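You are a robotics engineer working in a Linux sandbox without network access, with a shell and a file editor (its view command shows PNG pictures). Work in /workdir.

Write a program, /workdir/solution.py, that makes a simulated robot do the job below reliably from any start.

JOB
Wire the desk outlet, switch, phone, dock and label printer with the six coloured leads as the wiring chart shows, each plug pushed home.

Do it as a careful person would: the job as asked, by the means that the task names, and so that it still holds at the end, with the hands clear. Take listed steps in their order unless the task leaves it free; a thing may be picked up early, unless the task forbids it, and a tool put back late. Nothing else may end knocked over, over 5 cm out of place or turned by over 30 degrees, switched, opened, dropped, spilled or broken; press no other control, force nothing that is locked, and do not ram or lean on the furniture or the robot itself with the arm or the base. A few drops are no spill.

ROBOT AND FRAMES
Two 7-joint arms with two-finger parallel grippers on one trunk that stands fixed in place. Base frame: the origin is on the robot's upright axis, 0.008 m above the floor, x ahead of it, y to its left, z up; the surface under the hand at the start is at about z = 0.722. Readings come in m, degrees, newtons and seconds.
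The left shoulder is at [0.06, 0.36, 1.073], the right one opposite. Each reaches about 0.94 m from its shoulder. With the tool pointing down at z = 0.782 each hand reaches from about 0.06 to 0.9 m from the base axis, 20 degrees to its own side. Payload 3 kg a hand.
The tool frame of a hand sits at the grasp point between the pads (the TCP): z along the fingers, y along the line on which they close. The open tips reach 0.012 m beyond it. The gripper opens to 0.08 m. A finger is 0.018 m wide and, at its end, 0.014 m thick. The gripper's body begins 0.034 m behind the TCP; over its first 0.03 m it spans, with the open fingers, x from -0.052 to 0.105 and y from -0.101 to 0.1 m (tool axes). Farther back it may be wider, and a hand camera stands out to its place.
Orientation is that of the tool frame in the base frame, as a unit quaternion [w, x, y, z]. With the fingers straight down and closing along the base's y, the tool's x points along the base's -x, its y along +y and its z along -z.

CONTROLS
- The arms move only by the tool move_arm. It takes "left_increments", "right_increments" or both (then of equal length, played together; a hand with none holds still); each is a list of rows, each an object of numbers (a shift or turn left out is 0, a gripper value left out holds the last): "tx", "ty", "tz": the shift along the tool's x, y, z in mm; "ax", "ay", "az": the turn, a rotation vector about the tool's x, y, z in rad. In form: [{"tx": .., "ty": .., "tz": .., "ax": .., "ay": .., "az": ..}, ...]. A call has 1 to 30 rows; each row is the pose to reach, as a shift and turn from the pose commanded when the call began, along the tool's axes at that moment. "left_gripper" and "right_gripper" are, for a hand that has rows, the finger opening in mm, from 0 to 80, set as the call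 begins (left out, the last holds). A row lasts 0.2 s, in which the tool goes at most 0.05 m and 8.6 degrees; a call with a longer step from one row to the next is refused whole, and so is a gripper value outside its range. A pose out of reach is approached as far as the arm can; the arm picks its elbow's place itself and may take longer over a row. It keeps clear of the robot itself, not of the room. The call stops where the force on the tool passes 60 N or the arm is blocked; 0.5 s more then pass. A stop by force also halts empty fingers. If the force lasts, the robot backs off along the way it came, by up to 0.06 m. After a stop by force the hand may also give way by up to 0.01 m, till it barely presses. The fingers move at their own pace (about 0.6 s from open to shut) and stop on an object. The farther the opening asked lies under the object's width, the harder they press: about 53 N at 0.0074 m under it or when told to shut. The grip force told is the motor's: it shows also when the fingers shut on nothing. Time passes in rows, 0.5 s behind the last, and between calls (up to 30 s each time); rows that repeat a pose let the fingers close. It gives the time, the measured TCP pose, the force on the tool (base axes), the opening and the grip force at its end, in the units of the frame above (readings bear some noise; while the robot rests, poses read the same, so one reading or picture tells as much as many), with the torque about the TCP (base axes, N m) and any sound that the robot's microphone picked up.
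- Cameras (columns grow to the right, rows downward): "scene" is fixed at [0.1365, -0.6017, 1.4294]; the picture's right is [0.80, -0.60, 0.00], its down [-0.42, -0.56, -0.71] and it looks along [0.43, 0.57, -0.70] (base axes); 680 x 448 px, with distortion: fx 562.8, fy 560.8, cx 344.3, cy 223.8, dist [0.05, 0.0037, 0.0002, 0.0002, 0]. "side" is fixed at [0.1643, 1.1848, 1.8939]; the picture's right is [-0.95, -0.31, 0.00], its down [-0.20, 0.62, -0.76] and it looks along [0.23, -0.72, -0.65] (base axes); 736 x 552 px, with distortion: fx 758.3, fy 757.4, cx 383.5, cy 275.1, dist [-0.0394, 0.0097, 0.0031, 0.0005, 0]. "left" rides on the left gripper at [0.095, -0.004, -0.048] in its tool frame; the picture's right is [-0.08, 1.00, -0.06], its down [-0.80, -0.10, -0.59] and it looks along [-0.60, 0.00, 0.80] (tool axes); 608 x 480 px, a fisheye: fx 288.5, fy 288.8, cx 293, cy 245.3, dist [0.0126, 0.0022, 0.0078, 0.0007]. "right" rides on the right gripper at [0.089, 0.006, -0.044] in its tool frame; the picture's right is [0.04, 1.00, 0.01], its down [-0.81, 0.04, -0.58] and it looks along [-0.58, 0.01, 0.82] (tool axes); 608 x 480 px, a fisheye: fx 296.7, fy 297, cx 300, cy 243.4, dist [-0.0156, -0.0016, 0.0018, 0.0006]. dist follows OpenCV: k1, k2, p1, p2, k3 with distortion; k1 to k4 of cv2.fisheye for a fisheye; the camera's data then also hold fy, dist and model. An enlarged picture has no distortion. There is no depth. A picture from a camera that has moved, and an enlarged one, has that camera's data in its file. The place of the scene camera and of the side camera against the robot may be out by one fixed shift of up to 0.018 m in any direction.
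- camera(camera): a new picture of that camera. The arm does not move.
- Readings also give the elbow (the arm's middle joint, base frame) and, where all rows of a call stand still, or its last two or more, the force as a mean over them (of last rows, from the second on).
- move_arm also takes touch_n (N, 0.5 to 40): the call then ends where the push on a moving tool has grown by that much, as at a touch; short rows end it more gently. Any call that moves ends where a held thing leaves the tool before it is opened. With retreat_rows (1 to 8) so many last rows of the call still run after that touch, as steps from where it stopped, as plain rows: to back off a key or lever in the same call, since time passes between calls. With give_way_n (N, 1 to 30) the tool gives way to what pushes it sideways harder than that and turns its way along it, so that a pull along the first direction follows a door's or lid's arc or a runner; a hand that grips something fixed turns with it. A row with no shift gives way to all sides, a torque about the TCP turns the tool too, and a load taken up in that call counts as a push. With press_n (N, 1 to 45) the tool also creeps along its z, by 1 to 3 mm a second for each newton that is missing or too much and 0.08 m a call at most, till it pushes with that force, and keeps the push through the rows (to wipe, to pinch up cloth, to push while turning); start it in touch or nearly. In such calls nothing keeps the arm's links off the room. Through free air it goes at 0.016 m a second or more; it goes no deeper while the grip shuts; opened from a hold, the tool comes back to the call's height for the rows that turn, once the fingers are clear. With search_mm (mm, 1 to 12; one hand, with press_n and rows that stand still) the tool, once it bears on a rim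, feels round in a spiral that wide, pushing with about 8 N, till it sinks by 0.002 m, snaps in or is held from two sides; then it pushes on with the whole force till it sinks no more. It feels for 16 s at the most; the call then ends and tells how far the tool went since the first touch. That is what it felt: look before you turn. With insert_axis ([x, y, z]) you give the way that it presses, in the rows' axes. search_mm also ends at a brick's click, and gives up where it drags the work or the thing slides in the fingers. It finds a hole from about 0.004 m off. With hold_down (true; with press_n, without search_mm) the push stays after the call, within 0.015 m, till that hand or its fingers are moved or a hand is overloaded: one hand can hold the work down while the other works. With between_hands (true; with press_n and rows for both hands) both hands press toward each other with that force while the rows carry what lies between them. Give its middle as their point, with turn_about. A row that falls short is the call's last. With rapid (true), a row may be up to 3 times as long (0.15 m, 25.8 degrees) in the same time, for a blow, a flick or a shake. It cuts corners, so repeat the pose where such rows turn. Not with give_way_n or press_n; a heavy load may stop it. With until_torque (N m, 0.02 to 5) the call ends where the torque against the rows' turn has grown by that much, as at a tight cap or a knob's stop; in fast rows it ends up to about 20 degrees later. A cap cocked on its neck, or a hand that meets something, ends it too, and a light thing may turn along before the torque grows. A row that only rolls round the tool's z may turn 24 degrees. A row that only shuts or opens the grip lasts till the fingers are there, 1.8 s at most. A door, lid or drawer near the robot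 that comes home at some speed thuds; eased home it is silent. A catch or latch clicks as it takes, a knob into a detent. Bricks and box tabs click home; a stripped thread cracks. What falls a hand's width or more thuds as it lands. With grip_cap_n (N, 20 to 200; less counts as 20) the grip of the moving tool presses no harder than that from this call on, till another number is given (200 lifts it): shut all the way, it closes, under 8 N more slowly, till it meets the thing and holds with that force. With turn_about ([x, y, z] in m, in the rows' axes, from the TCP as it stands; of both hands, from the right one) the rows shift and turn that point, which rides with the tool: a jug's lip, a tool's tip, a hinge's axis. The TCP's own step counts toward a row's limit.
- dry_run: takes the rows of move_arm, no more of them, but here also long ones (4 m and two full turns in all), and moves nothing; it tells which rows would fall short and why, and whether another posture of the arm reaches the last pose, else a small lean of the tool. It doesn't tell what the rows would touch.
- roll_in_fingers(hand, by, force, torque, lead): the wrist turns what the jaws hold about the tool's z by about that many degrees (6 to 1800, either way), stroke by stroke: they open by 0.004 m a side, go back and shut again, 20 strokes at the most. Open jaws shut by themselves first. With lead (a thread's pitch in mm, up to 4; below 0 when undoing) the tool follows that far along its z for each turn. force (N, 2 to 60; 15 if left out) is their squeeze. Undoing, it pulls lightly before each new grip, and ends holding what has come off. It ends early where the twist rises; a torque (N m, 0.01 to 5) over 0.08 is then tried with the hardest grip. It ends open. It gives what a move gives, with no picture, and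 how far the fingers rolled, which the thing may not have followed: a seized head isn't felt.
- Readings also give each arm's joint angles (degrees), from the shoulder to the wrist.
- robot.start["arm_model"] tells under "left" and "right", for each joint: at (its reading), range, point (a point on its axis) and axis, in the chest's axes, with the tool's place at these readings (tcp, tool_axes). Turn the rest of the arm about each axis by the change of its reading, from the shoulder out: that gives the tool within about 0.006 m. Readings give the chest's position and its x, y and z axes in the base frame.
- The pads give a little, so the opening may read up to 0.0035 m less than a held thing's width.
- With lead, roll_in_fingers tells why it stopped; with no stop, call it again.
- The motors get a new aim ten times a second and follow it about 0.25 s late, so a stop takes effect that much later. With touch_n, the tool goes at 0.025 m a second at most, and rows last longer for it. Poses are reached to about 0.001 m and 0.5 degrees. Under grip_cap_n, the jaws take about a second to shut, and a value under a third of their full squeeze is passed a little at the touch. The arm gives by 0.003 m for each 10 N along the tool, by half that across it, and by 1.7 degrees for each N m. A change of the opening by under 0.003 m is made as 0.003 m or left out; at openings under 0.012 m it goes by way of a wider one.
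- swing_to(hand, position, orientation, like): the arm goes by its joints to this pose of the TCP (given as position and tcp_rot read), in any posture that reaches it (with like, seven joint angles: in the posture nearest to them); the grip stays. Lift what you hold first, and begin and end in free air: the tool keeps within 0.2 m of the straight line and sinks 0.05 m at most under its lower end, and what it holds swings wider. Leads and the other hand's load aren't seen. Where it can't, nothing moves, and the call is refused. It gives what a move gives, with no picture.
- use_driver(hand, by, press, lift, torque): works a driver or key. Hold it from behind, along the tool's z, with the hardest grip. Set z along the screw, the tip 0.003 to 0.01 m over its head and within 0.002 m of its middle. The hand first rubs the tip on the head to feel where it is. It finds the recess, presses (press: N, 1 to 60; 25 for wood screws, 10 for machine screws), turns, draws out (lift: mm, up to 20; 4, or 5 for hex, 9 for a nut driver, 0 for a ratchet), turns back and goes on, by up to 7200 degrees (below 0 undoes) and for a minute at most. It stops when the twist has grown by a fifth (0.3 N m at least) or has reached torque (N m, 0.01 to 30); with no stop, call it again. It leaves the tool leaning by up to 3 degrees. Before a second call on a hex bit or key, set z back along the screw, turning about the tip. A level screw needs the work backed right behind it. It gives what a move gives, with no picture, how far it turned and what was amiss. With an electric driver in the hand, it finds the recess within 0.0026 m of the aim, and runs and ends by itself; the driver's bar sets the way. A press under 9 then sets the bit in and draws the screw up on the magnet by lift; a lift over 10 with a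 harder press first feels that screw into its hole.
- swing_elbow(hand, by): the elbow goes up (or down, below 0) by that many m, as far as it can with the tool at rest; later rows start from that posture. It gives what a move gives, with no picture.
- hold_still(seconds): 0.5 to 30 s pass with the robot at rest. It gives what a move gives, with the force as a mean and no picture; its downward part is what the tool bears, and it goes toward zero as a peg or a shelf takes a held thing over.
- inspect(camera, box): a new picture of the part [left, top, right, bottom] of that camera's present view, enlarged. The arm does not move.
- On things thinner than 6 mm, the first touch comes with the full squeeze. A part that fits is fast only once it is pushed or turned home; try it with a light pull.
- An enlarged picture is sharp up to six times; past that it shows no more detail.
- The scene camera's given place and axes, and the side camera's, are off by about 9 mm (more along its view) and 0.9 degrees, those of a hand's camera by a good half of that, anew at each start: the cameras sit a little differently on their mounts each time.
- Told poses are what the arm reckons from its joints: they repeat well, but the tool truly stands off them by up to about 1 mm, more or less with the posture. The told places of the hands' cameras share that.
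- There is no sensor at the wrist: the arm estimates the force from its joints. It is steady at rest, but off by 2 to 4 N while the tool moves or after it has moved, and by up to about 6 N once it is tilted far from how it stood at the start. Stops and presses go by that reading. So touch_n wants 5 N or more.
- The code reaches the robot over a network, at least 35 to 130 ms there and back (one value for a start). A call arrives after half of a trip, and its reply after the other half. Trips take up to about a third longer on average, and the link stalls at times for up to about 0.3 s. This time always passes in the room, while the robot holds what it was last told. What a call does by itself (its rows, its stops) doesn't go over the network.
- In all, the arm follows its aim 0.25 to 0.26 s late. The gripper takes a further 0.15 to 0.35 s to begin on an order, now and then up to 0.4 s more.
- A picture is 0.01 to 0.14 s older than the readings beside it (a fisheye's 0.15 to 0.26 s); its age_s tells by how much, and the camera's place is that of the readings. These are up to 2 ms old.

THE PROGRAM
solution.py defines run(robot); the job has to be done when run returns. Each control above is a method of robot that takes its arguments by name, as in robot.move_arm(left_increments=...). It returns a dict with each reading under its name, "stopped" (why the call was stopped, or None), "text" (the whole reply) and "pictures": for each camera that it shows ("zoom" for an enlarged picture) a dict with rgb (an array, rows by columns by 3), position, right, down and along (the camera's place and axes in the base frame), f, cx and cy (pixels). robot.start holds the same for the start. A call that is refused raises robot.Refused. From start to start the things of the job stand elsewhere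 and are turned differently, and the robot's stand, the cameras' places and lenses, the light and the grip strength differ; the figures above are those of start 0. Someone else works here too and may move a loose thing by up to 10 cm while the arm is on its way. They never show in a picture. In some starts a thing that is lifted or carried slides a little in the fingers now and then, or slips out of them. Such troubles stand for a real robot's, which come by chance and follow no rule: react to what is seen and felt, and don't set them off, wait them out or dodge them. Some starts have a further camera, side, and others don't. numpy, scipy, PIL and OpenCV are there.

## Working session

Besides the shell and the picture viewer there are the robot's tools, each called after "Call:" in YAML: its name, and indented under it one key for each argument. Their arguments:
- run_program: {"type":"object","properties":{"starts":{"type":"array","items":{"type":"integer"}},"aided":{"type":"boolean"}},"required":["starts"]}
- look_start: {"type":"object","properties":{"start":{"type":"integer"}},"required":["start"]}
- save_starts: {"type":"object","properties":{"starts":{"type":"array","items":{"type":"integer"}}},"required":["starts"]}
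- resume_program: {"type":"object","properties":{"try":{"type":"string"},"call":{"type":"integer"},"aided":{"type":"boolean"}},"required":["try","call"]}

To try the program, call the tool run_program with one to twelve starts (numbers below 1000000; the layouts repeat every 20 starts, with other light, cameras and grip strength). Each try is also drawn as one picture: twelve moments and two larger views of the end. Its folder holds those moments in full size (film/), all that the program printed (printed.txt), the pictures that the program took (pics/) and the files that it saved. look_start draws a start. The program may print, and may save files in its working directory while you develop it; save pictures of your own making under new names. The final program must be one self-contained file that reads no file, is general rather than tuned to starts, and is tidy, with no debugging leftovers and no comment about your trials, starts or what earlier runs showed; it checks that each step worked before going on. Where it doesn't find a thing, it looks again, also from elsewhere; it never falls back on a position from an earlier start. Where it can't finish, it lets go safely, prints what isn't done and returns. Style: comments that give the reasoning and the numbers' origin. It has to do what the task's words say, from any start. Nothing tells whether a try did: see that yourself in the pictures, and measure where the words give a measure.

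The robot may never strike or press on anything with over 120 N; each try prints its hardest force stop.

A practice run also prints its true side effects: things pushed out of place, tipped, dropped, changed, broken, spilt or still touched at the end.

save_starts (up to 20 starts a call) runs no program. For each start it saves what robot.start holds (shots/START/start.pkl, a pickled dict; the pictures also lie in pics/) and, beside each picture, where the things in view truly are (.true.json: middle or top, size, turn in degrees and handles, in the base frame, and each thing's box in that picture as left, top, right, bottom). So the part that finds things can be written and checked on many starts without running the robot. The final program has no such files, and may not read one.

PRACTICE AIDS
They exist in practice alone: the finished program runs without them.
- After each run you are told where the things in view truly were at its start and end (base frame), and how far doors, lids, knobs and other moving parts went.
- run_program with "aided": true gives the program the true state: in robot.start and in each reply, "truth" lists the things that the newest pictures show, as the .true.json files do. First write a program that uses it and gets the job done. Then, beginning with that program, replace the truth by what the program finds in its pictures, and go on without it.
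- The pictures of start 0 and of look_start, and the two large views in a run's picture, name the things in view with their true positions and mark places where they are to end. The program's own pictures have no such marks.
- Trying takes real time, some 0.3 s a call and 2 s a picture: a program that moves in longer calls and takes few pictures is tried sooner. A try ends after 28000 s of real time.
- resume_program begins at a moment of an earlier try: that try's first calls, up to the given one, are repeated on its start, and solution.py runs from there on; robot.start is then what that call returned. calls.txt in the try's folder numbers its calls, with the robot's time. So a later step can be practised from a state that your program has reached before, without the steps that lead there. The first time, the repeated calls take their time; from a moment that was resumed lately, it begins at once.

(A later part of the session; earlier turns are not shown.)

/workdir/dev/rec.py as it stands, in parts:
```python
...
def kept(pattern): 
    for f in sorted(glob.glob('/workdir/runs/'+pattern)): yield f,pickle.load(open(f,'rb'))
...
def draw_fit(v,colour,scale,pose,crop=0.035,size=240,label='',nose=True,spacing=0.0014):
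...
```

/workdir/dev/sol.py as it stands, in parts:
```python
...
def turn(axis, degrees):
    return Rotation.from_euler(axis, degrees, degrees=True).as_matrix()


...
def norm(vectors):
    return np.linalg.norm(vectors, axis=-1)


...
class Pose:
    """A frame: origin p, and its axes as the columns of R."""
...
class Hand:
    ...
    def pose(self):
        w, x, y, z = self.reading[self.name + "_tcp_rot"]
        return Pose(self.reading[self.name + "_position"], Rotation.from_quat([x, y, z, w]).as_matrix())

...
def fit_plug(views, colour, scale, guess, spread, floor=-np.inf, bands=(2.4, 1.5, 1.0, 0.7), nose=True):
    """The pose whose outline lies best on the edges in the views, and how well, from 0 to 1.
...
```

Call:
run_program:
  starts: [103,105,107,109,112,117,118,119]

```text
start 103: the program ran to its end; ended at 1398 s after 665 calls; force stops 0; side effects: none; picture: runs/026_start103/film.png
truly, at the start (base frame, m): yellow lead middle [0.478, 0.061, 0.726]; yellow plug middle [0.575, 0.103, 0.729], turned -95.0 degrees; yellow plug middle [0.598, 0.034, 0.729], turned -87.0 degrees; black lead middle [0.588, 0.21, 0.725]; black plug middle [0.703, 0.212, 0.728], turned -92.0 degrees; black plug middle [0.683, 0.166, 0.728], turned -95.0 degrees; blue lead middle [0.489, -0.134, 0.727]; blue plug middle [0.577, -0.144, 0.729], turned -128.0 degrees; blue plug middle [0.605, -0.179, 0.729], turned -106.0 degrees; green lead middle [0.486, -0.073, 0.726]; green plug middle [0.584, -0.053, 0.728], turned -98.0 degrees; green plug middle [0.604, -0.077, 0.728], turned -82.0 degrees; red lead middle [0.482, -0.399, 0.726]; red plug middle [0.549, -0.499, 0.729], turned -158.0 degrees; red plug middle [0.497, -0.498, 0.729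], turned -156.0 degrees; white lead middle [0.454, -0.288, 0.726]
truly, at the end (base frame, m): yellow lead middle [0.622, 0.115, 0.737]; yellow plug middle [0.738, 0.182, 0.751], turned -101.0 degrees; yellow plug middle [0.705, 0.01, 0.751], turned -101.0 degrees; black lead middle [0.617, 0.123, 0.737]; black plug middle [0.728, 0.142, 0.751], turned -101.0 degrees; black plug middle [0.711, 0.051, 0.751], turned -101.0 degrees; blue lead middle [0.593, -0.103, 0.74]; blue plug middle [0.697, -0.032, 0.751], turned -100.0 degrees; blue plug middle [0.683, -0.124, 0.751], turned -101.0 degrees; green lead middle [0.589, -0.218, 0.745]; green plug middle [0.675, -0.167, 0.751], turned -101.0 degrees; green plug middle [0.641, -0.319, 0.751], turned -101.0 degrees; red lead middle [0.551, -0.235, 0.733]; red plug middle [0.666, -0.21, 0.751], turned -101.0 degrees; red plug middle [0.648, -0.28, 0.751], turned -101.0 degrees; white lead middle [0.522, -0.375, 0.737]
All twelve plugs are home.

start 105: the program ran to its end; ended at 4940 s after 2351 calls; force stops 0; side effects: none; picture: runs/026_start105/film.png
truly, at the start (base frame, m): yellow lead middle [0.366, 0.309, 0.727]; yellow plug middle [0.479, 0.333, 0.731], turned -101.0 degrees; yellow plug middle [0.469, 0.293, 0.731], turned -74.0 degrees; black lead middle [0.318, 0.386, 0.727]; black plug middle [0.381, 0.456, 0.73], turned -48.0 degrees; black plug middle [0.435, 0.429, 0.73], turned -62.0 degrees; blue lead middle [0.417, 0.052, 0.727]; blue plug middle [0.505, 0.124, 0.731], turned -66.0 degrees; blue plug middle [0.529, 0.069, 0.731], turned -66.0 degrees; green lead middle [0.441, 0.157, 0.727]; green plug middle [0.478, 0.252, 0.729], turned -36.0 degrees; green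 plug middle [0.568, 0.2, 0.729], turned -63.0 degrees; red lead middle [0.343, -0.067, 0.724]; red plug middle [0.438, -0.095, 0.731], turned -139.0 degrees; red plug middle [0.43, -0.157, 0.731], turned -126.0 degrees; white lead middle [0.429, 0.004, 0.729]
truly, at the end (base frame, m): yellow lead middle [0.453, 0.364, 0.738]; yellow plug middle [0.537, 0.472, 0.754], turned -79.0 degrees; yellow plug middle [0.569, 0.299, 0.754], turned -80.0 degrees; black lead middle [0.447, 0.374, 0.74]; black plug middle [0.543, 0.429, 0.754], turned -80.0 degrees; black plug middle [0.56, 0.341, 0.754], turned -79.0 degrees; blue lead middle [0.48, 0.188, 0.739]; blue plug middle [0.577, 0.255, 0.753], turned -79.0 degrees; blue plug middle [0.596, 0.161, 0.754], turned -80.0 degrees; green lead middle [0.513, 0.031, 0.738]; green plug middle [0.604, 0.116, 0.754], turned -79.0 degrees; green plug middle [0.63, -0.031, 0.754], turned -80.0 degrees; red lead middle [0.454, 0.004, 0.734]; red plug middle [0.438, 0.091, 0.734], turned -79.0 degrees; red plug middle [0.622, 0.01, 0.754], turned -80.0 degrees; white lead middle [0.552, -0.08, 0.747]
Broke off: too many attempts failed.
Broke off: too many attempts failed.
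Broke off: too many attempts failed.
Not plugged home: PHONE PC

start 107: the program ran to its end; ended at 1667 s after 799 calls; force stops 0; side effects: none; picture: runs/026_start107/film.png
truly, at the start (base frame, m): yellow lead middle [0.614, 0.123, 0.724]; yellow plug middle [0.748, 0.162, 0.728], turned -82.0 degrees; yellow plug middle [0.684, 0.048, 0.728], turned -86.0 degrees; black lead middle [0.629, 0.269, 0.724]; black plug middle [0.748, 0.274, 0.727], turned -100.0 degrees; black plug middle [0.715, 0.202, 0.727], turned -112.0 degrees; blue lead middle [0.549, -0.165, 0.724]; blue plug middle [0.607, -0.106, 0.728], turned -84.0 degrees; blue plug middle [0.686, -0.147, 0.728], turned -76.0 degrees; green lead middle [0.498, -0.065, 0.724]; green plug middle [0.595, -0.011, 0.726], turned -59.0 degrees; green plug middle [0.614, -0.084, 0.726], turned -93.0 degrees; red lead middle [0.519, -0.419, 0.724]; red plug middle [0.591, -0.363, 0.728], turned -76.0 degrees; red plug middle [0.655, -0.437, 0.728], turned -91.0 degrees; white lead middle [0.563, -0.248, 0.724]
truly, at the end (base frame, m): yellow lead middle [0.66, 0.176, 0.736]; yellow plug middle [0.771, 0.249, 0.75], turned -97.0 degrees; yellow plug middle [0.751, 0.074, 0.75], turned -97.0 degrees; black lead middle [0.654, 0.178, 0.735]; black plug middle [0.764, 0.207, 0.749], turned -97.0 degrees; black plug middle [0.754, 0.116, 0.75], turned -97.0 degrees; blue lead middle [0.633, 0.009, 0.735]; blue plug middle [0.746, 0.032, 0.75], turned -97.0 degrees; blue plug middle [0.734, -0.046, 0.749], turned -96.0 degrees; green lead middle [0.619, -0.163, 0.734]; green plug middle [0.73, -0.089, 0.75], turned -96.0 degrees; green plug middle [0.712, -0.259, 0.75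], turned -97.0 degrees; red lead middle [0.615, -0.159, 0.736]; red plug middle [0.725, -0.132, 0.75], turned -97.0 degrees; red plug middle [0.716, -0.219, 0.75], turned -97.0 degrees; white lead middle [0.597, -0.326, 0.736]
All twelve plugs are home.

start 109: the program ran to its end; ended at 1742 s after 796 calls; force stops 1, the hardest at 60 N; side effects: none; picture: runs/026_start109/film.png
truly, at the start (base frame, m): yellow lead middle [0.366, 0.244, 0.724]; yellow plug middle [0.459, 0.258, 0.727], turned -114.0 degrees; yellow plug middle [0.489, 0.22, 0.727], turned -92.0 degrees; black lead middle [0.39, 0.369, 0.723]; black plug middle [0.507, 0.349, 0.726], turned -112.0 degrees; black plug middle [0.469, 0.301, 0.726], turned -104.0 degrees; blue lead middle [0.429, -0.011, 0.724]; blue plug middle [0.545, 0.034, 0.727], turned -82.0 degrees; blue plug middle [0.529, -0.03, 0.728], turned -77.0 degrees; green lead middle [0.394, 0.105, 0.723]; green plug middle [0.49, 0.131, 0.726], turned -98.0 degrees; green plug middle [0.514, 0.105, 0.726], turned -75.0 degrees; red lead middle [0.396, -0.213, 0.724]; red plug middle [0.472, -0.181, 0.727], turned -126.0 degrees; red plug middle [0.519, -0.203, 0.727], turned -74.0 degrees; white lead middle [0.423, -0.086, 0.724]
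truly, at the end (base frame, m): yellow lead middle [0.477, 0.311, 0.735]; yellow plug middle [0.574, 0.405, 0.75], turned -86.0 degrees; yellow plug middle [0.583, 0.228, 0.75], turned -87.0 degrees; black lead middle [0.47, 0.312, 0.736]; black plug middle [0.575, 0.362, 0.75], turned -87.0 degrees; black plug middle [0.579, 0.272, 0.75], turned -87.0 degrees; blue lead middle [0.487, 0.105, 0.737]; blue plug middle [0.585, 0.185, 0.75], turned -87.0 degrees; blue plug middle [0.584, 0.097, 0.75], turned -83.0 degrees; green lead middle [0.497, -0.027, 0.737]; green plug middle [0.589, 0.052, 0.75], turned -84.0 degrees; green plug middle [0.6, -0.106, 0.75], turned -87.0 degrees; red lead middle [0.543, -0.09, 0.742]; red plug middle [0.594, 0.007, 0.75], turned -84.0 degrees; red plug middle [0.598, -0.064, 0.75], turned -87.0 degrees; white lead middle [0.524, -0.161, 0.738]
All twelve plugs are home.

start 112: the program ran to its end; ended at 1457 s after 694 calls; force stops 0; side effects: none; picture: runs/026_start112/film.png
truly, at the start (base frame, m): yellow lead middle [0.433, 0.014, 0.737]; yellow plug middle [0.538, 0.091, 0.741], turned -62.0 degrees; yellow plug middle [0.515, 0.022, 0.741], turned -33.0 degrees; black lead middle [0.501, 0.219, 0.739]; black plug middle [0.621, 0.23, 0.741], turned -107.0 degrees; black plug middle [0.566, 0.229, 0.74], turned -31.0 degrees; blue lead middle [0.541, -0.13, 0.737]; blue plug middle [0.636, -0.069, 0.741], turned -71.0 degrees; blue plug middle [0.636, -0.091, 0.741], turned -55.0 degrees; green lead middle [0.524, -0.06, 0.737]; green plug middle [0.605, 0.02, 0.739], turned -60.0 degrees; green plug middle [0.634, -0.032, 0.739], turned -60.0 degrees; red lead middle [0.5, -0.347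, 0.737]; red plug middle [0.61, -0.327, 0.741], turned -89.0 degrees; red plug middle [0.607, -0.366, 0.741], turned -90.0 degrees; white lead middle [0.521, -0.232, 0.737]
truly, at the end (base frame, m): yellow lead middle [0.582, 0.175, 0.751]; yellow plug middle [0.679, 0.264, 0.762], turned -87.0 degrees; yellow plug middle [0.688, 0.089, 0.762], turned -87.0 degrees; black lead middle [0.576, 0.172, 0.749]; black plug middle [0.679, 0.223, 0.762], turned -87.0 degrees; black plug middle [0.684, 0.13, 0.762], turned -87.0 degrees; blue lead middle [0.589, -0.016, 0.748]; blue plug middle [0.69, 0.049, 0.762], turned -87.0 degrees; blue plug middle [0.701, -0.064, 0.762], turned -87.0 degrees; green lead middle [0.598, -0.18, 0.751]; green plug middle [0.703, -0.107, 0.762], turned -87.0 degrees; green plug middle [0.705, -0.245, 0.762], turned -87.0 degrees; red lead middle [0.596, -0.185, 0.748]; red plug middle [0.705, -0.149, 0.762], turned -87.0 degrees; red plug middle [0.702, -0.206, 0.762], turned -87.0 degrees; white lead middle [0.604, -0.335, 0.749]
All twelve plugs are home.

start 117: the program ran to its end; ended at 1441 s after 679 calls; force stops 0; side effects: none; picture: runs/026_start117/film.png
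truly, at the start (base frame, m): yellow lead middle [0.406, 0.33, 0.73]; yellow plug middle [0.459, 0.265, 0.729], turned -150.0 degrees; yellow plug middle [0.519, 0.287, 0.73], turned -119.0 degrees; black lead middle [0.402, 0.373, 0.726]; black plug middle [0.504, 0.36, 0.728], turned -112.0 degrees; black plug middle [0.508, 0.34, 0.728], turned -94.0 degrees; blue lead middle [0.439, 0.03, 0.726]; blue plug middle [0.526, 0.097, 0.729], turned -74.0 degrees; blue plug middle [0.561, 0.027, 0.729], turned -78.0 degrees; green lead middle [0.498, 0.18, 0.727]; green plug middle [0.606, 0.208, 0.728], turned -90.0 degrees; green plug middle [0.606, 0.148, 0.728], turned -90.0 degrees; red lead middle [0.451, -0.258, 0.726]; red plug middle [0.552, -0.18, 0.729], turned -62.0 degrees; red plug middle [0.537, -0.243, 0.729], turned -31.0 degrees; white lead middle [0.445, -0.053, 0.727]
truly, at the end (base frame, m): yellow lead middle [0.555, 0.347, 0.744]; yellow plug middle [0.627, 0.431, 0.751], turned -86.0 degrees; yellow plug middle [0.638, 0.257, 0.751], turned 92.0 degrees; black lead middle [0.525, 0.345, 0.738]; black plug middle [0.628, 0.39, 0.751], turned -87.0 degrees; black plug middle [0.634, 0.297, 0.751], turned -86.0 degrees; blue lead middle [0.541, 0.15, 0.737]; blue plug middle [0.641, 0.215, 0.751], turned -86.0 degrees; blue plug middle [0.651, 0.122, 0.751], turned -86.0 degrees; green lead middle [0.562, 0.024, 0.738]; green plug middle [0.654, 0.08, 0.751], turned -86.0 degrees; green plug middle [0.659, -0.078, 0.751], turned -87.0 degrees; red lead middle [0.549, -0.001, 0.737]; red plug middle [0.657, 0.037, 0.751], turned -86.0 degrees; red plug middle [0.656, -0.039, 0.751], turned -86.0 degrees; white lead middle [0.562, -0.185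, 0.736]
All twelve plugs are home.

start 118: the program ran to its end; ended at 1654 s after 756 calls; force stops 0; side effects: none; picture: runs/026_start118/film.png
truly, at the start (base frame, m): yellow lead middle [0.438, 0.253, 0.737]; yellow plug middle [0.54, 0.3, 0.741], turned -73.0 degrees; yellow plug middle [0.551, 0.23, 0.741], turned -103.0 degrees; black lead middle [0.332, 0.364, 0.737]; black plug middle [0.434, 0.373, 0.74], turned -108.0 degrees; black plug middle [0.443, 0.326, 0.74], turned -97.0 degrees; blue lead middle [0.438, -0.104, 0.737]; blue plug middle [0.475, -0.011, 0.741], turned -51.0 degrees; blue plug middle [0.57, -0.066, 0.741], turned -66.0 degrees; green lead middle [0.418, 0.117, 0.737]; green plug middle [0.516, 0.183, 0.74], turned -55.0 degrees; green plug middle [0.533, 0.09, 0.74], turned -92.0 degrees; red lead middle [0.417, -0.312, 0.737]; red plug middle [0.459, -0.24, 0.741], turned -65.0 degrees; red plug middle [0.541, -0.253, 0.741], turned -53.0 degrees; white lead middle [0.411, -0.215, 0.737]
truly, at the end (base frame, m): yellow lead middle [0.469, 0.281, 0.749]; yellow plug middle [0.56, 0.379, 0.763], turned -85.0 degrees; yellow plug middle [0.573, 0.203, 0.763], turned -86.0 degrees; black lead middle [0.459, 0.285, 0.749]; black plug middle [0.561, 0.336, 0.763], turned -86.0 degrees; black plug middle [0.568, 0.246, 0.763], turned -87.0 degrees; blue lead middle [0.479, 0.086, 0.749]; blue plug middle [0.577, 0.16, 0.763], turned -86.0 degrees; blue plug middle [0.586, 0.064, 0.763], turned -86.0 degrees; green lead middle [0.494, -0.039, 0.753]; green plug middle [0.59, 0.02, 0.763], turned -86.0 degrees; green plug middle [0.599, -0.131, 0.763], turned -86.0 degrees; red lead middle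 [0.496, -0.026, 0.751]; red plug middle [0.593, -0.024, 0.763], turned -86.0 degrees; red plug middle [0.595, -0.09, 0.763], turned -86.0 degrees; white lead middle [0.497, -0.218, 0.749]
All twelve plugs are home.

start 119: the program ran to its end; ended at 1721 s after 801 calls; force stops 0; side effects: none; picture: runs/026_start119/film.png
truly, at the start (base frame, m): yellow lead middle [0.496, 0.259, 0.727]; yellow plug middle [0.607, 0.276, 0.729], turned -98.0 degrees; yellow plug middle [0.599, 0.249, 0.729], turned -86.0 degrees; black lead middle [0.452, 0.261, 0.726]; black plug middle [0.514, 0.368, 0.728], turned -67.0 degrees; black plug middle [0.573, 0.222, 0.728], turned -47.0 degrees; blue lead middle [0.579, 0.04, 0.726]; blue plug middle [0.689, 0.095, 0.729], turned -87.0 degrees; blue plug middle [0.684, 0.011, 0.729], turned -76.0 degrees; green lead middle [0.512, 0.095, 0.725]; green plug middle [0.603, 0.18, 0.728], turned -70.0 degrees; green plug middle [0.629, 0.022, 0.728], turned -113.0 degrees; red lead middle [0.492, -0.142, 0.724]; red plug middle [0.6, -0.102, 0.729], turned -82.0 degrees; red plug middle [0.596, -0.196, 0.729], turned -124.0 degrees; white lead middle [0.58, -0.118, 0.726]
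truly, at the end (base frame, m): yellow lead middle [0.568, 0.313, 0.738]; yellow plug middle [0.647, 0.423, 0.752], turned -77.0 degrees; yellow plug middle [0.687, 0.252, 0.752], turned -77.0 degrees; black lead middle [0.573, 0.326, 0.735]; black plug middle [0.655, 0.382, 0.751], turned -77.0 degrees; black plug middle [0.676, 0.293, 0.752], turned -77.0 degrees; blue lead middle [0.612, 0.125, 0.738]; blue plug middle [0.697, 0.21, 0.751], turned -77.0 degrees; blue plug middle [0.715, 0.139, 0.752], turned -76.0 degrees; green lead middle [0.644, 0.006, 0.736]; green plug middle [0.725, 0.096, 0.751], turned -77.0 degrees; green plug middle [0.763, -0.074, 0.751], turned -77.0 degrees; red lead middle [0.641, -0.014, 0.738]; red plug middle [0.736, 0.052, 0.751], turned -77.0 degrees; red plug middle [0.753, -0.035, 0.751], turned -77.0 degrees; white lead middle [0.683, -0.158, 0.737]
All twelve plugs are home.
```

```bash
cd /workdir; python3 dev/sum.py 026_start105 2>&1 | cut -c1-170 | head -70
```

```text
== 026_start105
120 whi PRIN0 #8 [-120,-358,4][-37,0,0]c0.0l22 HOVER0.53 h0.57#11 10:-6.4 28:-0.1* R25:-0.1* =>-0.5(0.78) 
163 whi DOCK2 #15 [-83,-299,5][22,1,0]c0.2l15 h0.63#18 10:-5.2 28:0.3* R25:0.3* =>-0.3(0.88) 
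205 yel SWIT1 #22 [-113,11,7][4,0,-12]c0.0l8 h0.63#25 10:-7.7 28:0.0* R25:0.0* =>-0.2(0.89) 
246 gre DOCK1 #29 [-33,-97,6][14,2,17]c0.0l22 h0.63#32 10:-10.7 S20:-5.3 28:-1.5* R25:-1.3* =>-0.0(0.84) 
292 yel OUTL0 #36 [-58,64,6][-0,0,-10]c0.0l8 h0.61#39 10:-5.9 28:0.0* R25:0.1* =>-0.1(0.80) 
334 bla SWIT0 #42 [-122,151,6][15,1,20]cov c6.2l15 X
341 blu SWIT2 #44 [-108,-160,7][11,3,-4]c0.0l8 h0.63#47 10:-5.6 28:0.2* R25:0.3* =>-0.5(0.72) 
379 blu PHON0 #51 [-87,-219,7][-41,-0,-13]c0.0l8 h0.71#54 10:-7.8 28:-1.8* R25:-1.6* =>-0.1(0.81) 
421 gre PHON1 #58 [-95,-32,11][93,18,-22]c0.0l8 h0.54#61 10:-13.3 S20:-5.3 28:-4.0 R30:-0.1* R25:0.1* =>-0.4(0.84) 
467 red PHON2 #65 [-167,-399,7][-48,0,-6]c2.2l8 X
477 bla SWIT0 #67 [-122,151,7][15,1,26]cov c6.1l15 PINCH12 [1.3 0.0] GRIP2.30/5.00 X
501 bla SWIT0 #71 [-108,97,8][40,8,16]c0.0l8 SLIP[3.5 1.6 0.3 -7.0 -7.1 0.2] h0.63#74 10:-5.1 28:1.2* R25:1.2* =>-0.4(0.69) 
539 bla OUTL1 #77 [-151,192,5][80,-0,-5]c0.0l0 h0.46#80 10:-8.9 S20:-6.6 28:-3.5 R30:-1.3* R25:-1.3* =>-0.7(0.75) 
582 red PHON2 #84 [-166,-399,6][-49,-0,6]c3.0l8 X
616 red PHON2 #90 [-33,-277,7][-8,-0,-7]c0.0l15 X
682 red DOCK0 #101 [-217,-439,6][-88,-0,7]c0.0l8 h0.45#104 10:-13.9 S20:-2.2 R25:-2.0* =>-0.3(0.77) 
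722 whi DOCK2 #108 [-15,-377,29][-0,0,0]c0.0l15 10:-1.6 28:-0.5 R25:-0.4 =>-0.7(0.91) 
757 red PHON2 #114 X
774 red PHON2 #117 PINCH11 [1.1 0.0] GRIP1.90/5.00 X
802 red PHON2 #121 [-58,-276,25][-32,-30,3]c3.0l-0 X
813 red PHON2 #124 [-58,-277,26][-32,-30,2]c2.9l-0 X
1025 red PHON2 #170 PINCH12 [0.5 0.0] TOUCH3.3 GRIP0.00/5.00 X
1050 red PHON2 #174 [-39,-291,10][-39,-5,-1]SIDLE10c2.8l22 PINCH13 [0.5 0.0] GRIP1.90/5.00 X
1078 red PHON2 #179 X
1098 red PHON2 #182 [-55,-276,25][-37,-28,25]c6.6l-0 PINCH12 [0.4 0.0] GRIP2.50/5.00 X
1125 red PHON2 #187 [-57,-277,27][-36,-26,28]c5.2l-0 PINCH12 [0.5 0.0] GRIP2.50/5.00 X
1152 red PHON2 #192 X
1170 red PHON2 #195 X
1189 red PHON2 #198 PINCH12 [0.2 0.0] GRIP2.50/5.00 X
1217 red PHON2 #202 [-100,-299,25][-42,-28,7]cov c0.2l0 X
1250 red PHON2 #208 [-109,-300,20][-43,-21,-43]NO GRASP PINCH13 [2.7 0.3] GRIP2.30/5.00 X
1278 red PHON2 #213 [-144,-194,15][-25,-4,-20]c0.0l8 HOVER0.47 GRIP13.40/16.01 X
1304 red PHON2 #218 [-144,-193,13][-22,-11,-39]c0.0l8 GRIP13.10/16.01 X
1332 red PHON2 #223 [-141,-188,11][-19,-10,-37]c0.0l8 HOVER0.53 GRIP13.40/16.01 X
1360 red PHON2 #228 [-142,-187,12][-15,-13,-33]c0.0l8 GRIP13.00/16.01 X
1385 red PHON2 #233 [-141,-184,11][-13,-5,-16]c0.0l8 PINCH12 [0.2 0.0] GRIP2.40/5.00 X
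1413 red PHON2 #238 [-123,-237,8][-10,0,-25]c0.0l8 GRIP13.10/16.01 X
1438 red PHON2 #243 [-122,-234,8][-12,-0,-25]c0.0l8 HOVER0.53 GRIP13.20/16.01 X
1464 red PHON2 #248 [-121,-230,8][-13,-1,-25]c0.0l8 HOVER0.53 GRIP13.30/16.01 X
1490 red PHON2 #253 [-122,-230,10][-13,-1,-23]c0.0l8 GRIP13.00/16.01 X
1516 red PHON2 #258 [-121,-228,10][-14,-1,-24]c0.0l8 PINCH12 [2.2 0.0] GRIP2.30/5.00 X
1545 red PHON2 #263 [-175,-192,8][-15,-1,-11]c0.0l8 GRIP13.90/16.01 SLIP[9.9 1.4 0.9 11.2 -13.3 -0.4] h0.53#266 10:-3.8 28:-1.4 R30:-1.1 40:0.2 R44:7.3 R25:7.6 =>-0.4(0.1
1595 red PHON2 #270 [-57,-257,10][-64,-1,-14]NO GRASP PINCH16 [1.3 0.0] GRIP1.80/5.00 X
1623 red PHON2 #275 [-119,-243,9][-17,-2,-18]c0.0l8 GRIP13.10/16.01 X
1648 red PHON2 #280 [-116,-240,8][-20,-0,-10]c0.0l8 HOVER0.52 GRIP13.40/16.01 X
1673 red PHON2 #285 [-116,-239,8][-21,-1,-11]c0.0l8 HOVER0.54 GRIP13.90/16.01 SLIP[10.5 1.6 0.8 12.4 -14.4 -0.7] h0.56#288 10:-1.5 28:-1.6 R30:-1.4 40:-0.8 R44:7.3 R25:7.
1721 red PHON2 #292 [-64,-257,10][-61,-0,-10]NO GRASP PINCH17 [0.8 0.0] GRIP1.80/5.00 X
1749 red PHON2 #297 [-134,-254,9][-21,-2,-19]c0.0l8 GRIP17.30/16.01 X
1776 red PHON2 #302 [-133,-253,8][-22,-0,-12]c0.0l8 HOVER0.49 GRIP13.30/16.01 X
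1802 red PHON2 #307 [-133,-253,9][-26,-3,-23]c0.0l8 GRIP13.00/16.01 X
1828 red PHON2 #312 [-133,-251,10][-27,-1,-17]c0.0l8 PINCH13 [0.1 0.0] X
1855 red PHON2 #317 [-89,-229,8][-14,-0,-14]c0.0l8 HOVER0.53 GRIP13.40/16.01 X
1880 red PHON2 #322 [-89,-230,8][-17,-0,-13]c0.0l8 GRIP17.60/16.01 X
1906 red PHON2 #327 [-88,-229,8][-18,0,-13]c0.0l8 HOVER0.54 GRIP13.40/16.01 X
1932 red PHON2 #332 [-90,-232,10][-22,0,-17]c0.0l8 GRIP17.00/16.01 X
1957 red PHON2 #337 [-90,-232,10][-23,0,-16]c0.0l8 PINCH12 [0.1 0.0] X
1985 red PHON2 #342 [-185,-187,8][4,-0,-12]c0.0l8 HOVER0.54 GRIP13.20/16.01 X
2010 red PHON2 #347 [-184,-186,8][5,-0,-12]c0.0l8 HOVER0.54 GRIP13.10/16.01 X
2036 red PHON2 #352 [-185,-185,10][6,-1,-11]c0.0l8 GRIP13.00/16.01 X
2061 red PHON2 #357 [-184,-184,10][7,-2,-19]c0.0l8 PINCH18 [0.0 0.0] GRIP6.00/5.00 X
2090 red PHON2 #362 [-136,-237,11][-4,-1,-22]c0.0l8 GRIP13.20/16.01 X
2118 red PHON2 #367 [-136,-237,10][-6,-2,-20]c0.0l8 PINCH12 [1.1 0.0] GRIP2.60/5.00 X
2146 red PHON2 #372 [-190,-174,9][7,-1,-12]c0.0l8 PINCH19 [0.0 0.0] GRIP6.00/5.00 X
2175 red PHON2 #377 [-127,-237,10][-10,-2,-22]c0.0l8 GRIP13.00/16.01 X
2201 red PHON2 #382 [-127,-237,10][-12,-2,-19]c0.0l8 GRIP13.20/16.01 X
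2227 red PHON2 #387 [-124,-235,8][-14,-1,-12]c0.0l8 HOVER0.53 GRIP13.90/16.01 SLIP[10.3 1.2 1.5 11.5 -12.1 -0.7] h0.55#390 10:-1.9 28:-1.9 R30:-1.8 40:-1.3 R44:2.4 R25:2.
2274 red PHON2 #394 [-78,-279,10][-79,-1,-11]cov NO GRASP PINCH19 [1.1 0.0] GRIP2.50/5.00 X
2305 red PHON2 #399 [-181,-183,8][2,-0,-13]c0.0l8 GRIP13.40/16.01 X
2331 red PHON2 #404 [-180,-181,8][2,-0,-13]c0.0l8 GRIP13.30/16.01 X
```

View /workdir/runs/026_start105/film.png

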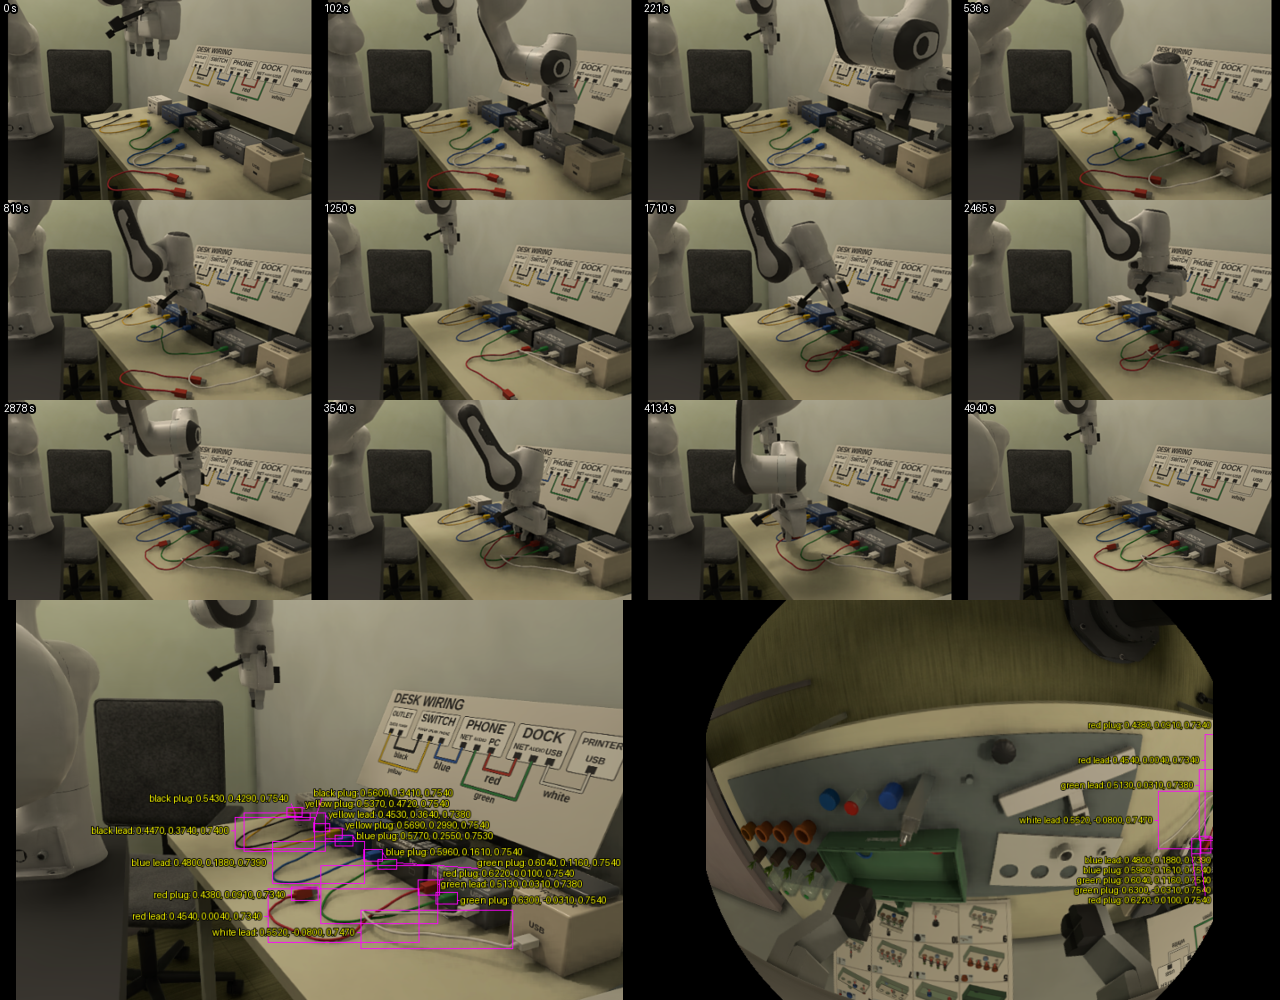

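```bash
cd /workdir/dev && cat > t22.py <<'EOF'
import sol,rec,numpy as np,cv2,sys
from sol import *
run=sys.argv[1]; rows=[]
for n in sys.argv[2:]:
    f,k=next(rec.kept(f'{run}/keep/{int(n):03d}_*')); w=k['desk']
    p=min((p for p in k['plugs'] if p.colour=='red'),key=lambda p:norm(p.pose.p-k['point']))
    fits=[fit_plug(k['views'],'red',w.scale,p.pose@Pose(R=turn('x',r)),(2,2,3,20,5,5),w.level) for r in (0,45,90,135)]
    print(n,round(p.score,2),rec.ypr(p.pose,w.row),[(round(s,2),float(rec.ypr(q,w.row)[2]),round((q.p[2]-w.level)*1000,1)) for s,q in fits])
    s,q=max(fits,key=lambda f:f[0])
    rows.append(np.hstack([rec.draw_fit(v,'red',w.scale,pp,crop=0.03,size=200,label=f'{n} {l}',spacing=0.003) for pp,l in((p.pose,'old'),(q,'new')) for v in k['views']]))
cv2.imwrite('/workdir/v/a.png',np.vstack(rows))
EOF
python3 t22.py 026_start105 218 238 263 342 2>&1 | tail
```

```text
218 0.61 [-22.  -11.5 -39.1] [(0.6, -36.9, np.float64(14.1)), (0.61, 26.6, np.float64(12.8)), (0.64, 44.3, np.float64(14.3)), (0.57, 105.7, np.float64(13.7))]
238 0.62 [-10.7   0.7 -25.1] [(0.63, -25.0, np.float64(8.5)), (0.56, 20.2, np.float64(8.6)), (0.6, 65.6, np.float64(9.5)), (0.51, 123.8, np.float64(9.1))]
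263 0.64 [-15.   -1.9 -11.9] [(0.64, -12.3, np.float64(8.0)), (0.59, 11.4, np.float64(7.0)), (0.58, 81.4, np.float64(8.3)), (0.54, 108.4, np.float64(8.5))]
342 0.62 [  4.9  -0.4 -12.3] [(0.63, -12.9, np.float64(8.2)), (0.59, 51.0, np.float64(10.4)), (0.6, 66.1, np.float64(9.8)), (0.58, 156.8, np.float64(9.1))]
```

View /workdir/v/a.png

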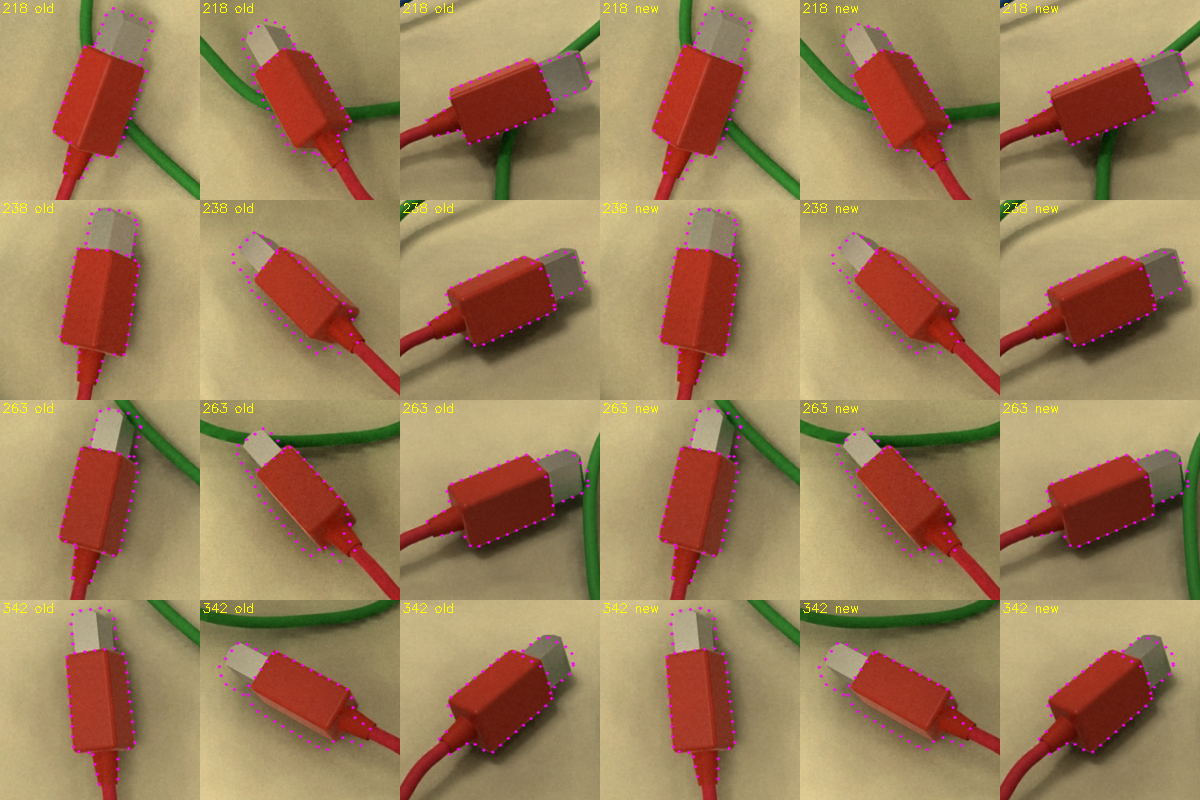

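```bash
cd /workdir && awk -F'|' '$1>=582 && $1<=850' runs/026_start105/log.txt | grep -v -E ' (scan|RESULT) ' | cut -c1-190 | sed 's/|[0-9]*s//' | head -64
```

```text
582 CHOSE red ('PHONE', 2) 
587 measure PHONE left [2.2 -186.0 -0.2] -0.53 0 0.83 [-0.2 0.2 0.4] 2 0.13 [-1.1 0.3 -0.5] 1 0.83 [-0.4 0.5 0.9] #83
593 study #84 red0.63[-232,-425,7] red0.53[-167,-399,7]
593 plan red ('PHONE', 2) left [-166.7 -399.1 6.5] False #85 ypr[-49.3 -0.2 6.0] cost 6.5 crowd 3.0 lean 8 grip[1.0 0.9 9.0] open 24 stance[-49.3 -0.2 6.0]
596 hover 0.69 [1.1 -0.7 -0.4] #86
598 gripped 15.00 16.01 [-1.7 0.7 6.3] 
609 measure PHONE left [1.9 -186.3 -0.4] -0.56 0 0.82 [-0.2 0.2 0.3] 2 0.14 [-1.3 -0.7 -0.2] 1 0.83 [-0.3 0.5 0.9] #87
616 CHOSE red ('PHONE', 2) 
621 measure PHONE left [1.9 -186.2 -0.1] -0.49 0 0.82 [-0.2 0.1 0.4] 2 0.15 [-1.4 0.6 -0.2] 1 0.84 [-0.4 0.4 1.0] #89
627 study #90 red0.67[-33,-277,7]
627 plan red ('PHONE', 2) left [-33.2 -277.1 7.2] False #91 ypr[-8.0 -0.2 -7.8] cost 1.2 crowd 0.0 lean 15 grip[-3.0 -1.1 7.8] open 29 stance[-8.0 -0.2 -7.8]
630 hover 0.75 [1.4 -0.1 -0.1] #92
632 gripped 15.00 16.01 [-1.9 0.1 0.9] 
642 measure PHONE left [1.8 -186.2 0.3] -0.54 0 0.81 [-0.2 -0.1 0.6] 2 0.13 [-1.5 0.7 -0.3] 1 0.84 [-0.3 0.3 1.0] #93
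649 CHOSE red ('PHONE', 2) 
654 measure PHONE left [2.2 -186.0 0.2] -0.48 0 0.83 [-0.2 0.1 0.4] 2 0.13 [-0.8 0.4 0.3] 1 0.84 [-0.4 0.3 0.8] #95
660 study #96 red0.67[-31,-273,8]
660 plan red ('PHONE', 2) left [-31.1 -272.8 7.6] False #97 ypr[-7.9 0.1 -7.7] cost 1.3 crowd 0.0 lean 15 grip[-6.0 -1.1 7.8] open 29 stance[-7.9 0.1 -7.7]
663 hover 0.80 [1.6 -0.2 -0.2] #98
665 gripped 15.20 16.01 [-3.8 1.9 2.0] 
675 measure PHONE left [1.9 -186.3 -0.0] -0.52 0 0.82 [-0.2 0.1 0.5] 2 0.14 [-1.6 0.6 -0.0] 1 0.84 [-0.3 0.2 0.8] #99
682 CHOSE red ('DOCK', 0) 
689 study #101 red0.62[-217,-440,7]
689 plan red ('DOCK', 0) left [-217.3 -439.9 6.8] False #102 ypr[-88.9 -0.6 7.6] cost 0.9 crowd 0.0 lean 8 grip[-3.0 1.0 7.3] open 29 stance[-88.9 -0.6 7.6]
692 hover 0.81 [2.2 0.1 -0.2] #103
694 gripped 15.00 16.01 [-0.5 0.6 2.2] 
698 fits 0.45 [0.6 1.6 0.2 -7.4 -0.6 0.1] 0.50 [1.6 1.3 -0.8 -7.4 -5.1 -0.3] 
698 held 0.45 #104
698 mouth [0.0 -0.3 0.8] 
702 push 10 [-13.9 0.1 -0.0] [-1.4 0.7 1.3] 0 
705 search 20 [-2.2 0.5 1.2] [-3.1 2.0 1.0] 1 
707 rock 25 [-2.0 0.4 0.9] [-12.9 -0.9 2.0] 1 
714 measure DOCK left [1.6 -334.9 0.9] -0.67 0 0.77 [-0.3 -0.0 0.5] 1 0.85 [-0.1 0.0 -0.0] 2 0.92 [-1.5 1.0 1.0] #105
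722 CHOSE white ('DOCK', 2) 
726 measure DOCK right [-0.2 -335.6 -0.3] -0.06 0 0.77 [-0.7 -0.0 0.7] 1 0.86 [-0.1 0.0 0.0] 2 0.92 [-1.6 1.1 1.1] #107
732 study #108 
732 plan white ('DOCK', 2) right [-15.7 -377.2 29.5] False #109 ypr[-0.1 0.0 0.0] cost 0.5 crowd 0.0 lean 15 grip[-3.0 0.0 9.3] open 30 stance[-0.1 0.0 -0.0]
735 hover 0.81 [1.5 1.2 0.2] #110
737 gripped 17.00 17.99 [-1.3 -3.1 0.4] 
738 push 10 [-1.6 0.1 -0.0] [-3.8 -3.5 0.8] 0 
740 push 28 [-0.5 0.1 0.1] [-4.8 -2.3 1.9] 0 
743 rock 25 [-0.4 0.1 -0.1] [-11.3 -0.9 -0.4] 0 
750 measure DOCK right [-0.0 -335.7 -0.7] -0.06 0 0.79 [-0.7 0.1 0.5] 1 0.85 [-0.1 0.0 -0.0] 2 0.91 [-0.7 0.0 0.6] #111
757 CHOSE red ('PHONE', 2) 
761 measure PHONE left [2.1 -186.2 -0.4] -0.48 0 0.81 [-0.2 0.1 0.4] 2 0.14 [-0.4 -0.4 -0.1] 1 0.81 [-0.3 0.1 0.7] #113
767 study #114 
774 CHOSE red ('PHONE', 2) 
779 measure PHONE left [2.0 -186.0 -0.1] -0.50 0 0.82 [-0.2 0.1 0.4] 2 0.14 [-1.5 -0.3 0.1] 1 0.82 [-0.3 0.1 0.6] #116
785 study #117 
785 pinch 11 [1.1 0.0] #118
789 gripped 1.90 5.00 [-1.9 2.2 2.1] 
802 CHOSE red ('PHONE', 2) 
807 measure PHONE left [1.9 -186.1 0.4] -0.50 0 0.82 [-0.3 -0.1 0.7] 2 0.13 [-1.7 -0.3 0.1] 1 0.83 [-0.2 0.1 0.7] #120
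813 study #121 red0.61[-58,-277,26]
813 plan red ('PHONE', 2) left [-58.4 -276.9 25.8] False #122 ypr[-32.1 -30.1 3.8] cost 6.6 crowd 3.0 lean -0 grip[-3.0 0.7 10.2] open 24 stance[-32.1 -30.1 3.8]
813 CHOSE red ('PHONE', 2) 
817 measure PHONE left [2.0 -186.3 0.2] -0.56 0 0.81 [-0.3 -0.0 0.7] 2 0.13 [-0.5 -0.3 0.3] 1 0.82 [-0.3 0.1 0.6] #123
823 study #124 red0.58[-58,-277,26]
823 plan red ('PHONE', 2) left [-58.4 -277.0 26.1] False #125 ypr[-32.1 -30.0 2.9] cost 7.6 crowd 2.9 lean -0 grip[1.1 1.2 10.2] open 31 stance[-40.1 -30.2 6.9]
826 hover 0.70 [0.5 -0.5 -0.1] #126
828 gripped 15.00 16.01 [-1.7 1.4 1.7] 
838 measure PHONE left [1.6 -186.1 -0.1] -0.50 0 0.81 [-0.3 -0.2 0.9] 2 0.14 [-1.4 0.5 -0.2] 1 0.83 [-0.3 0.1 0.7] #127
845 CHOSE red ('PHONE', 2) 
850 measure PHONE left [1.9 -186.0 0.0] -0.51 0 0.81 [-0.1 0.1 0.4] 2 0.14 [-0.1 -0.4 -0.4] 1 0.82 [-0.2 0.0 0.5] #129
```

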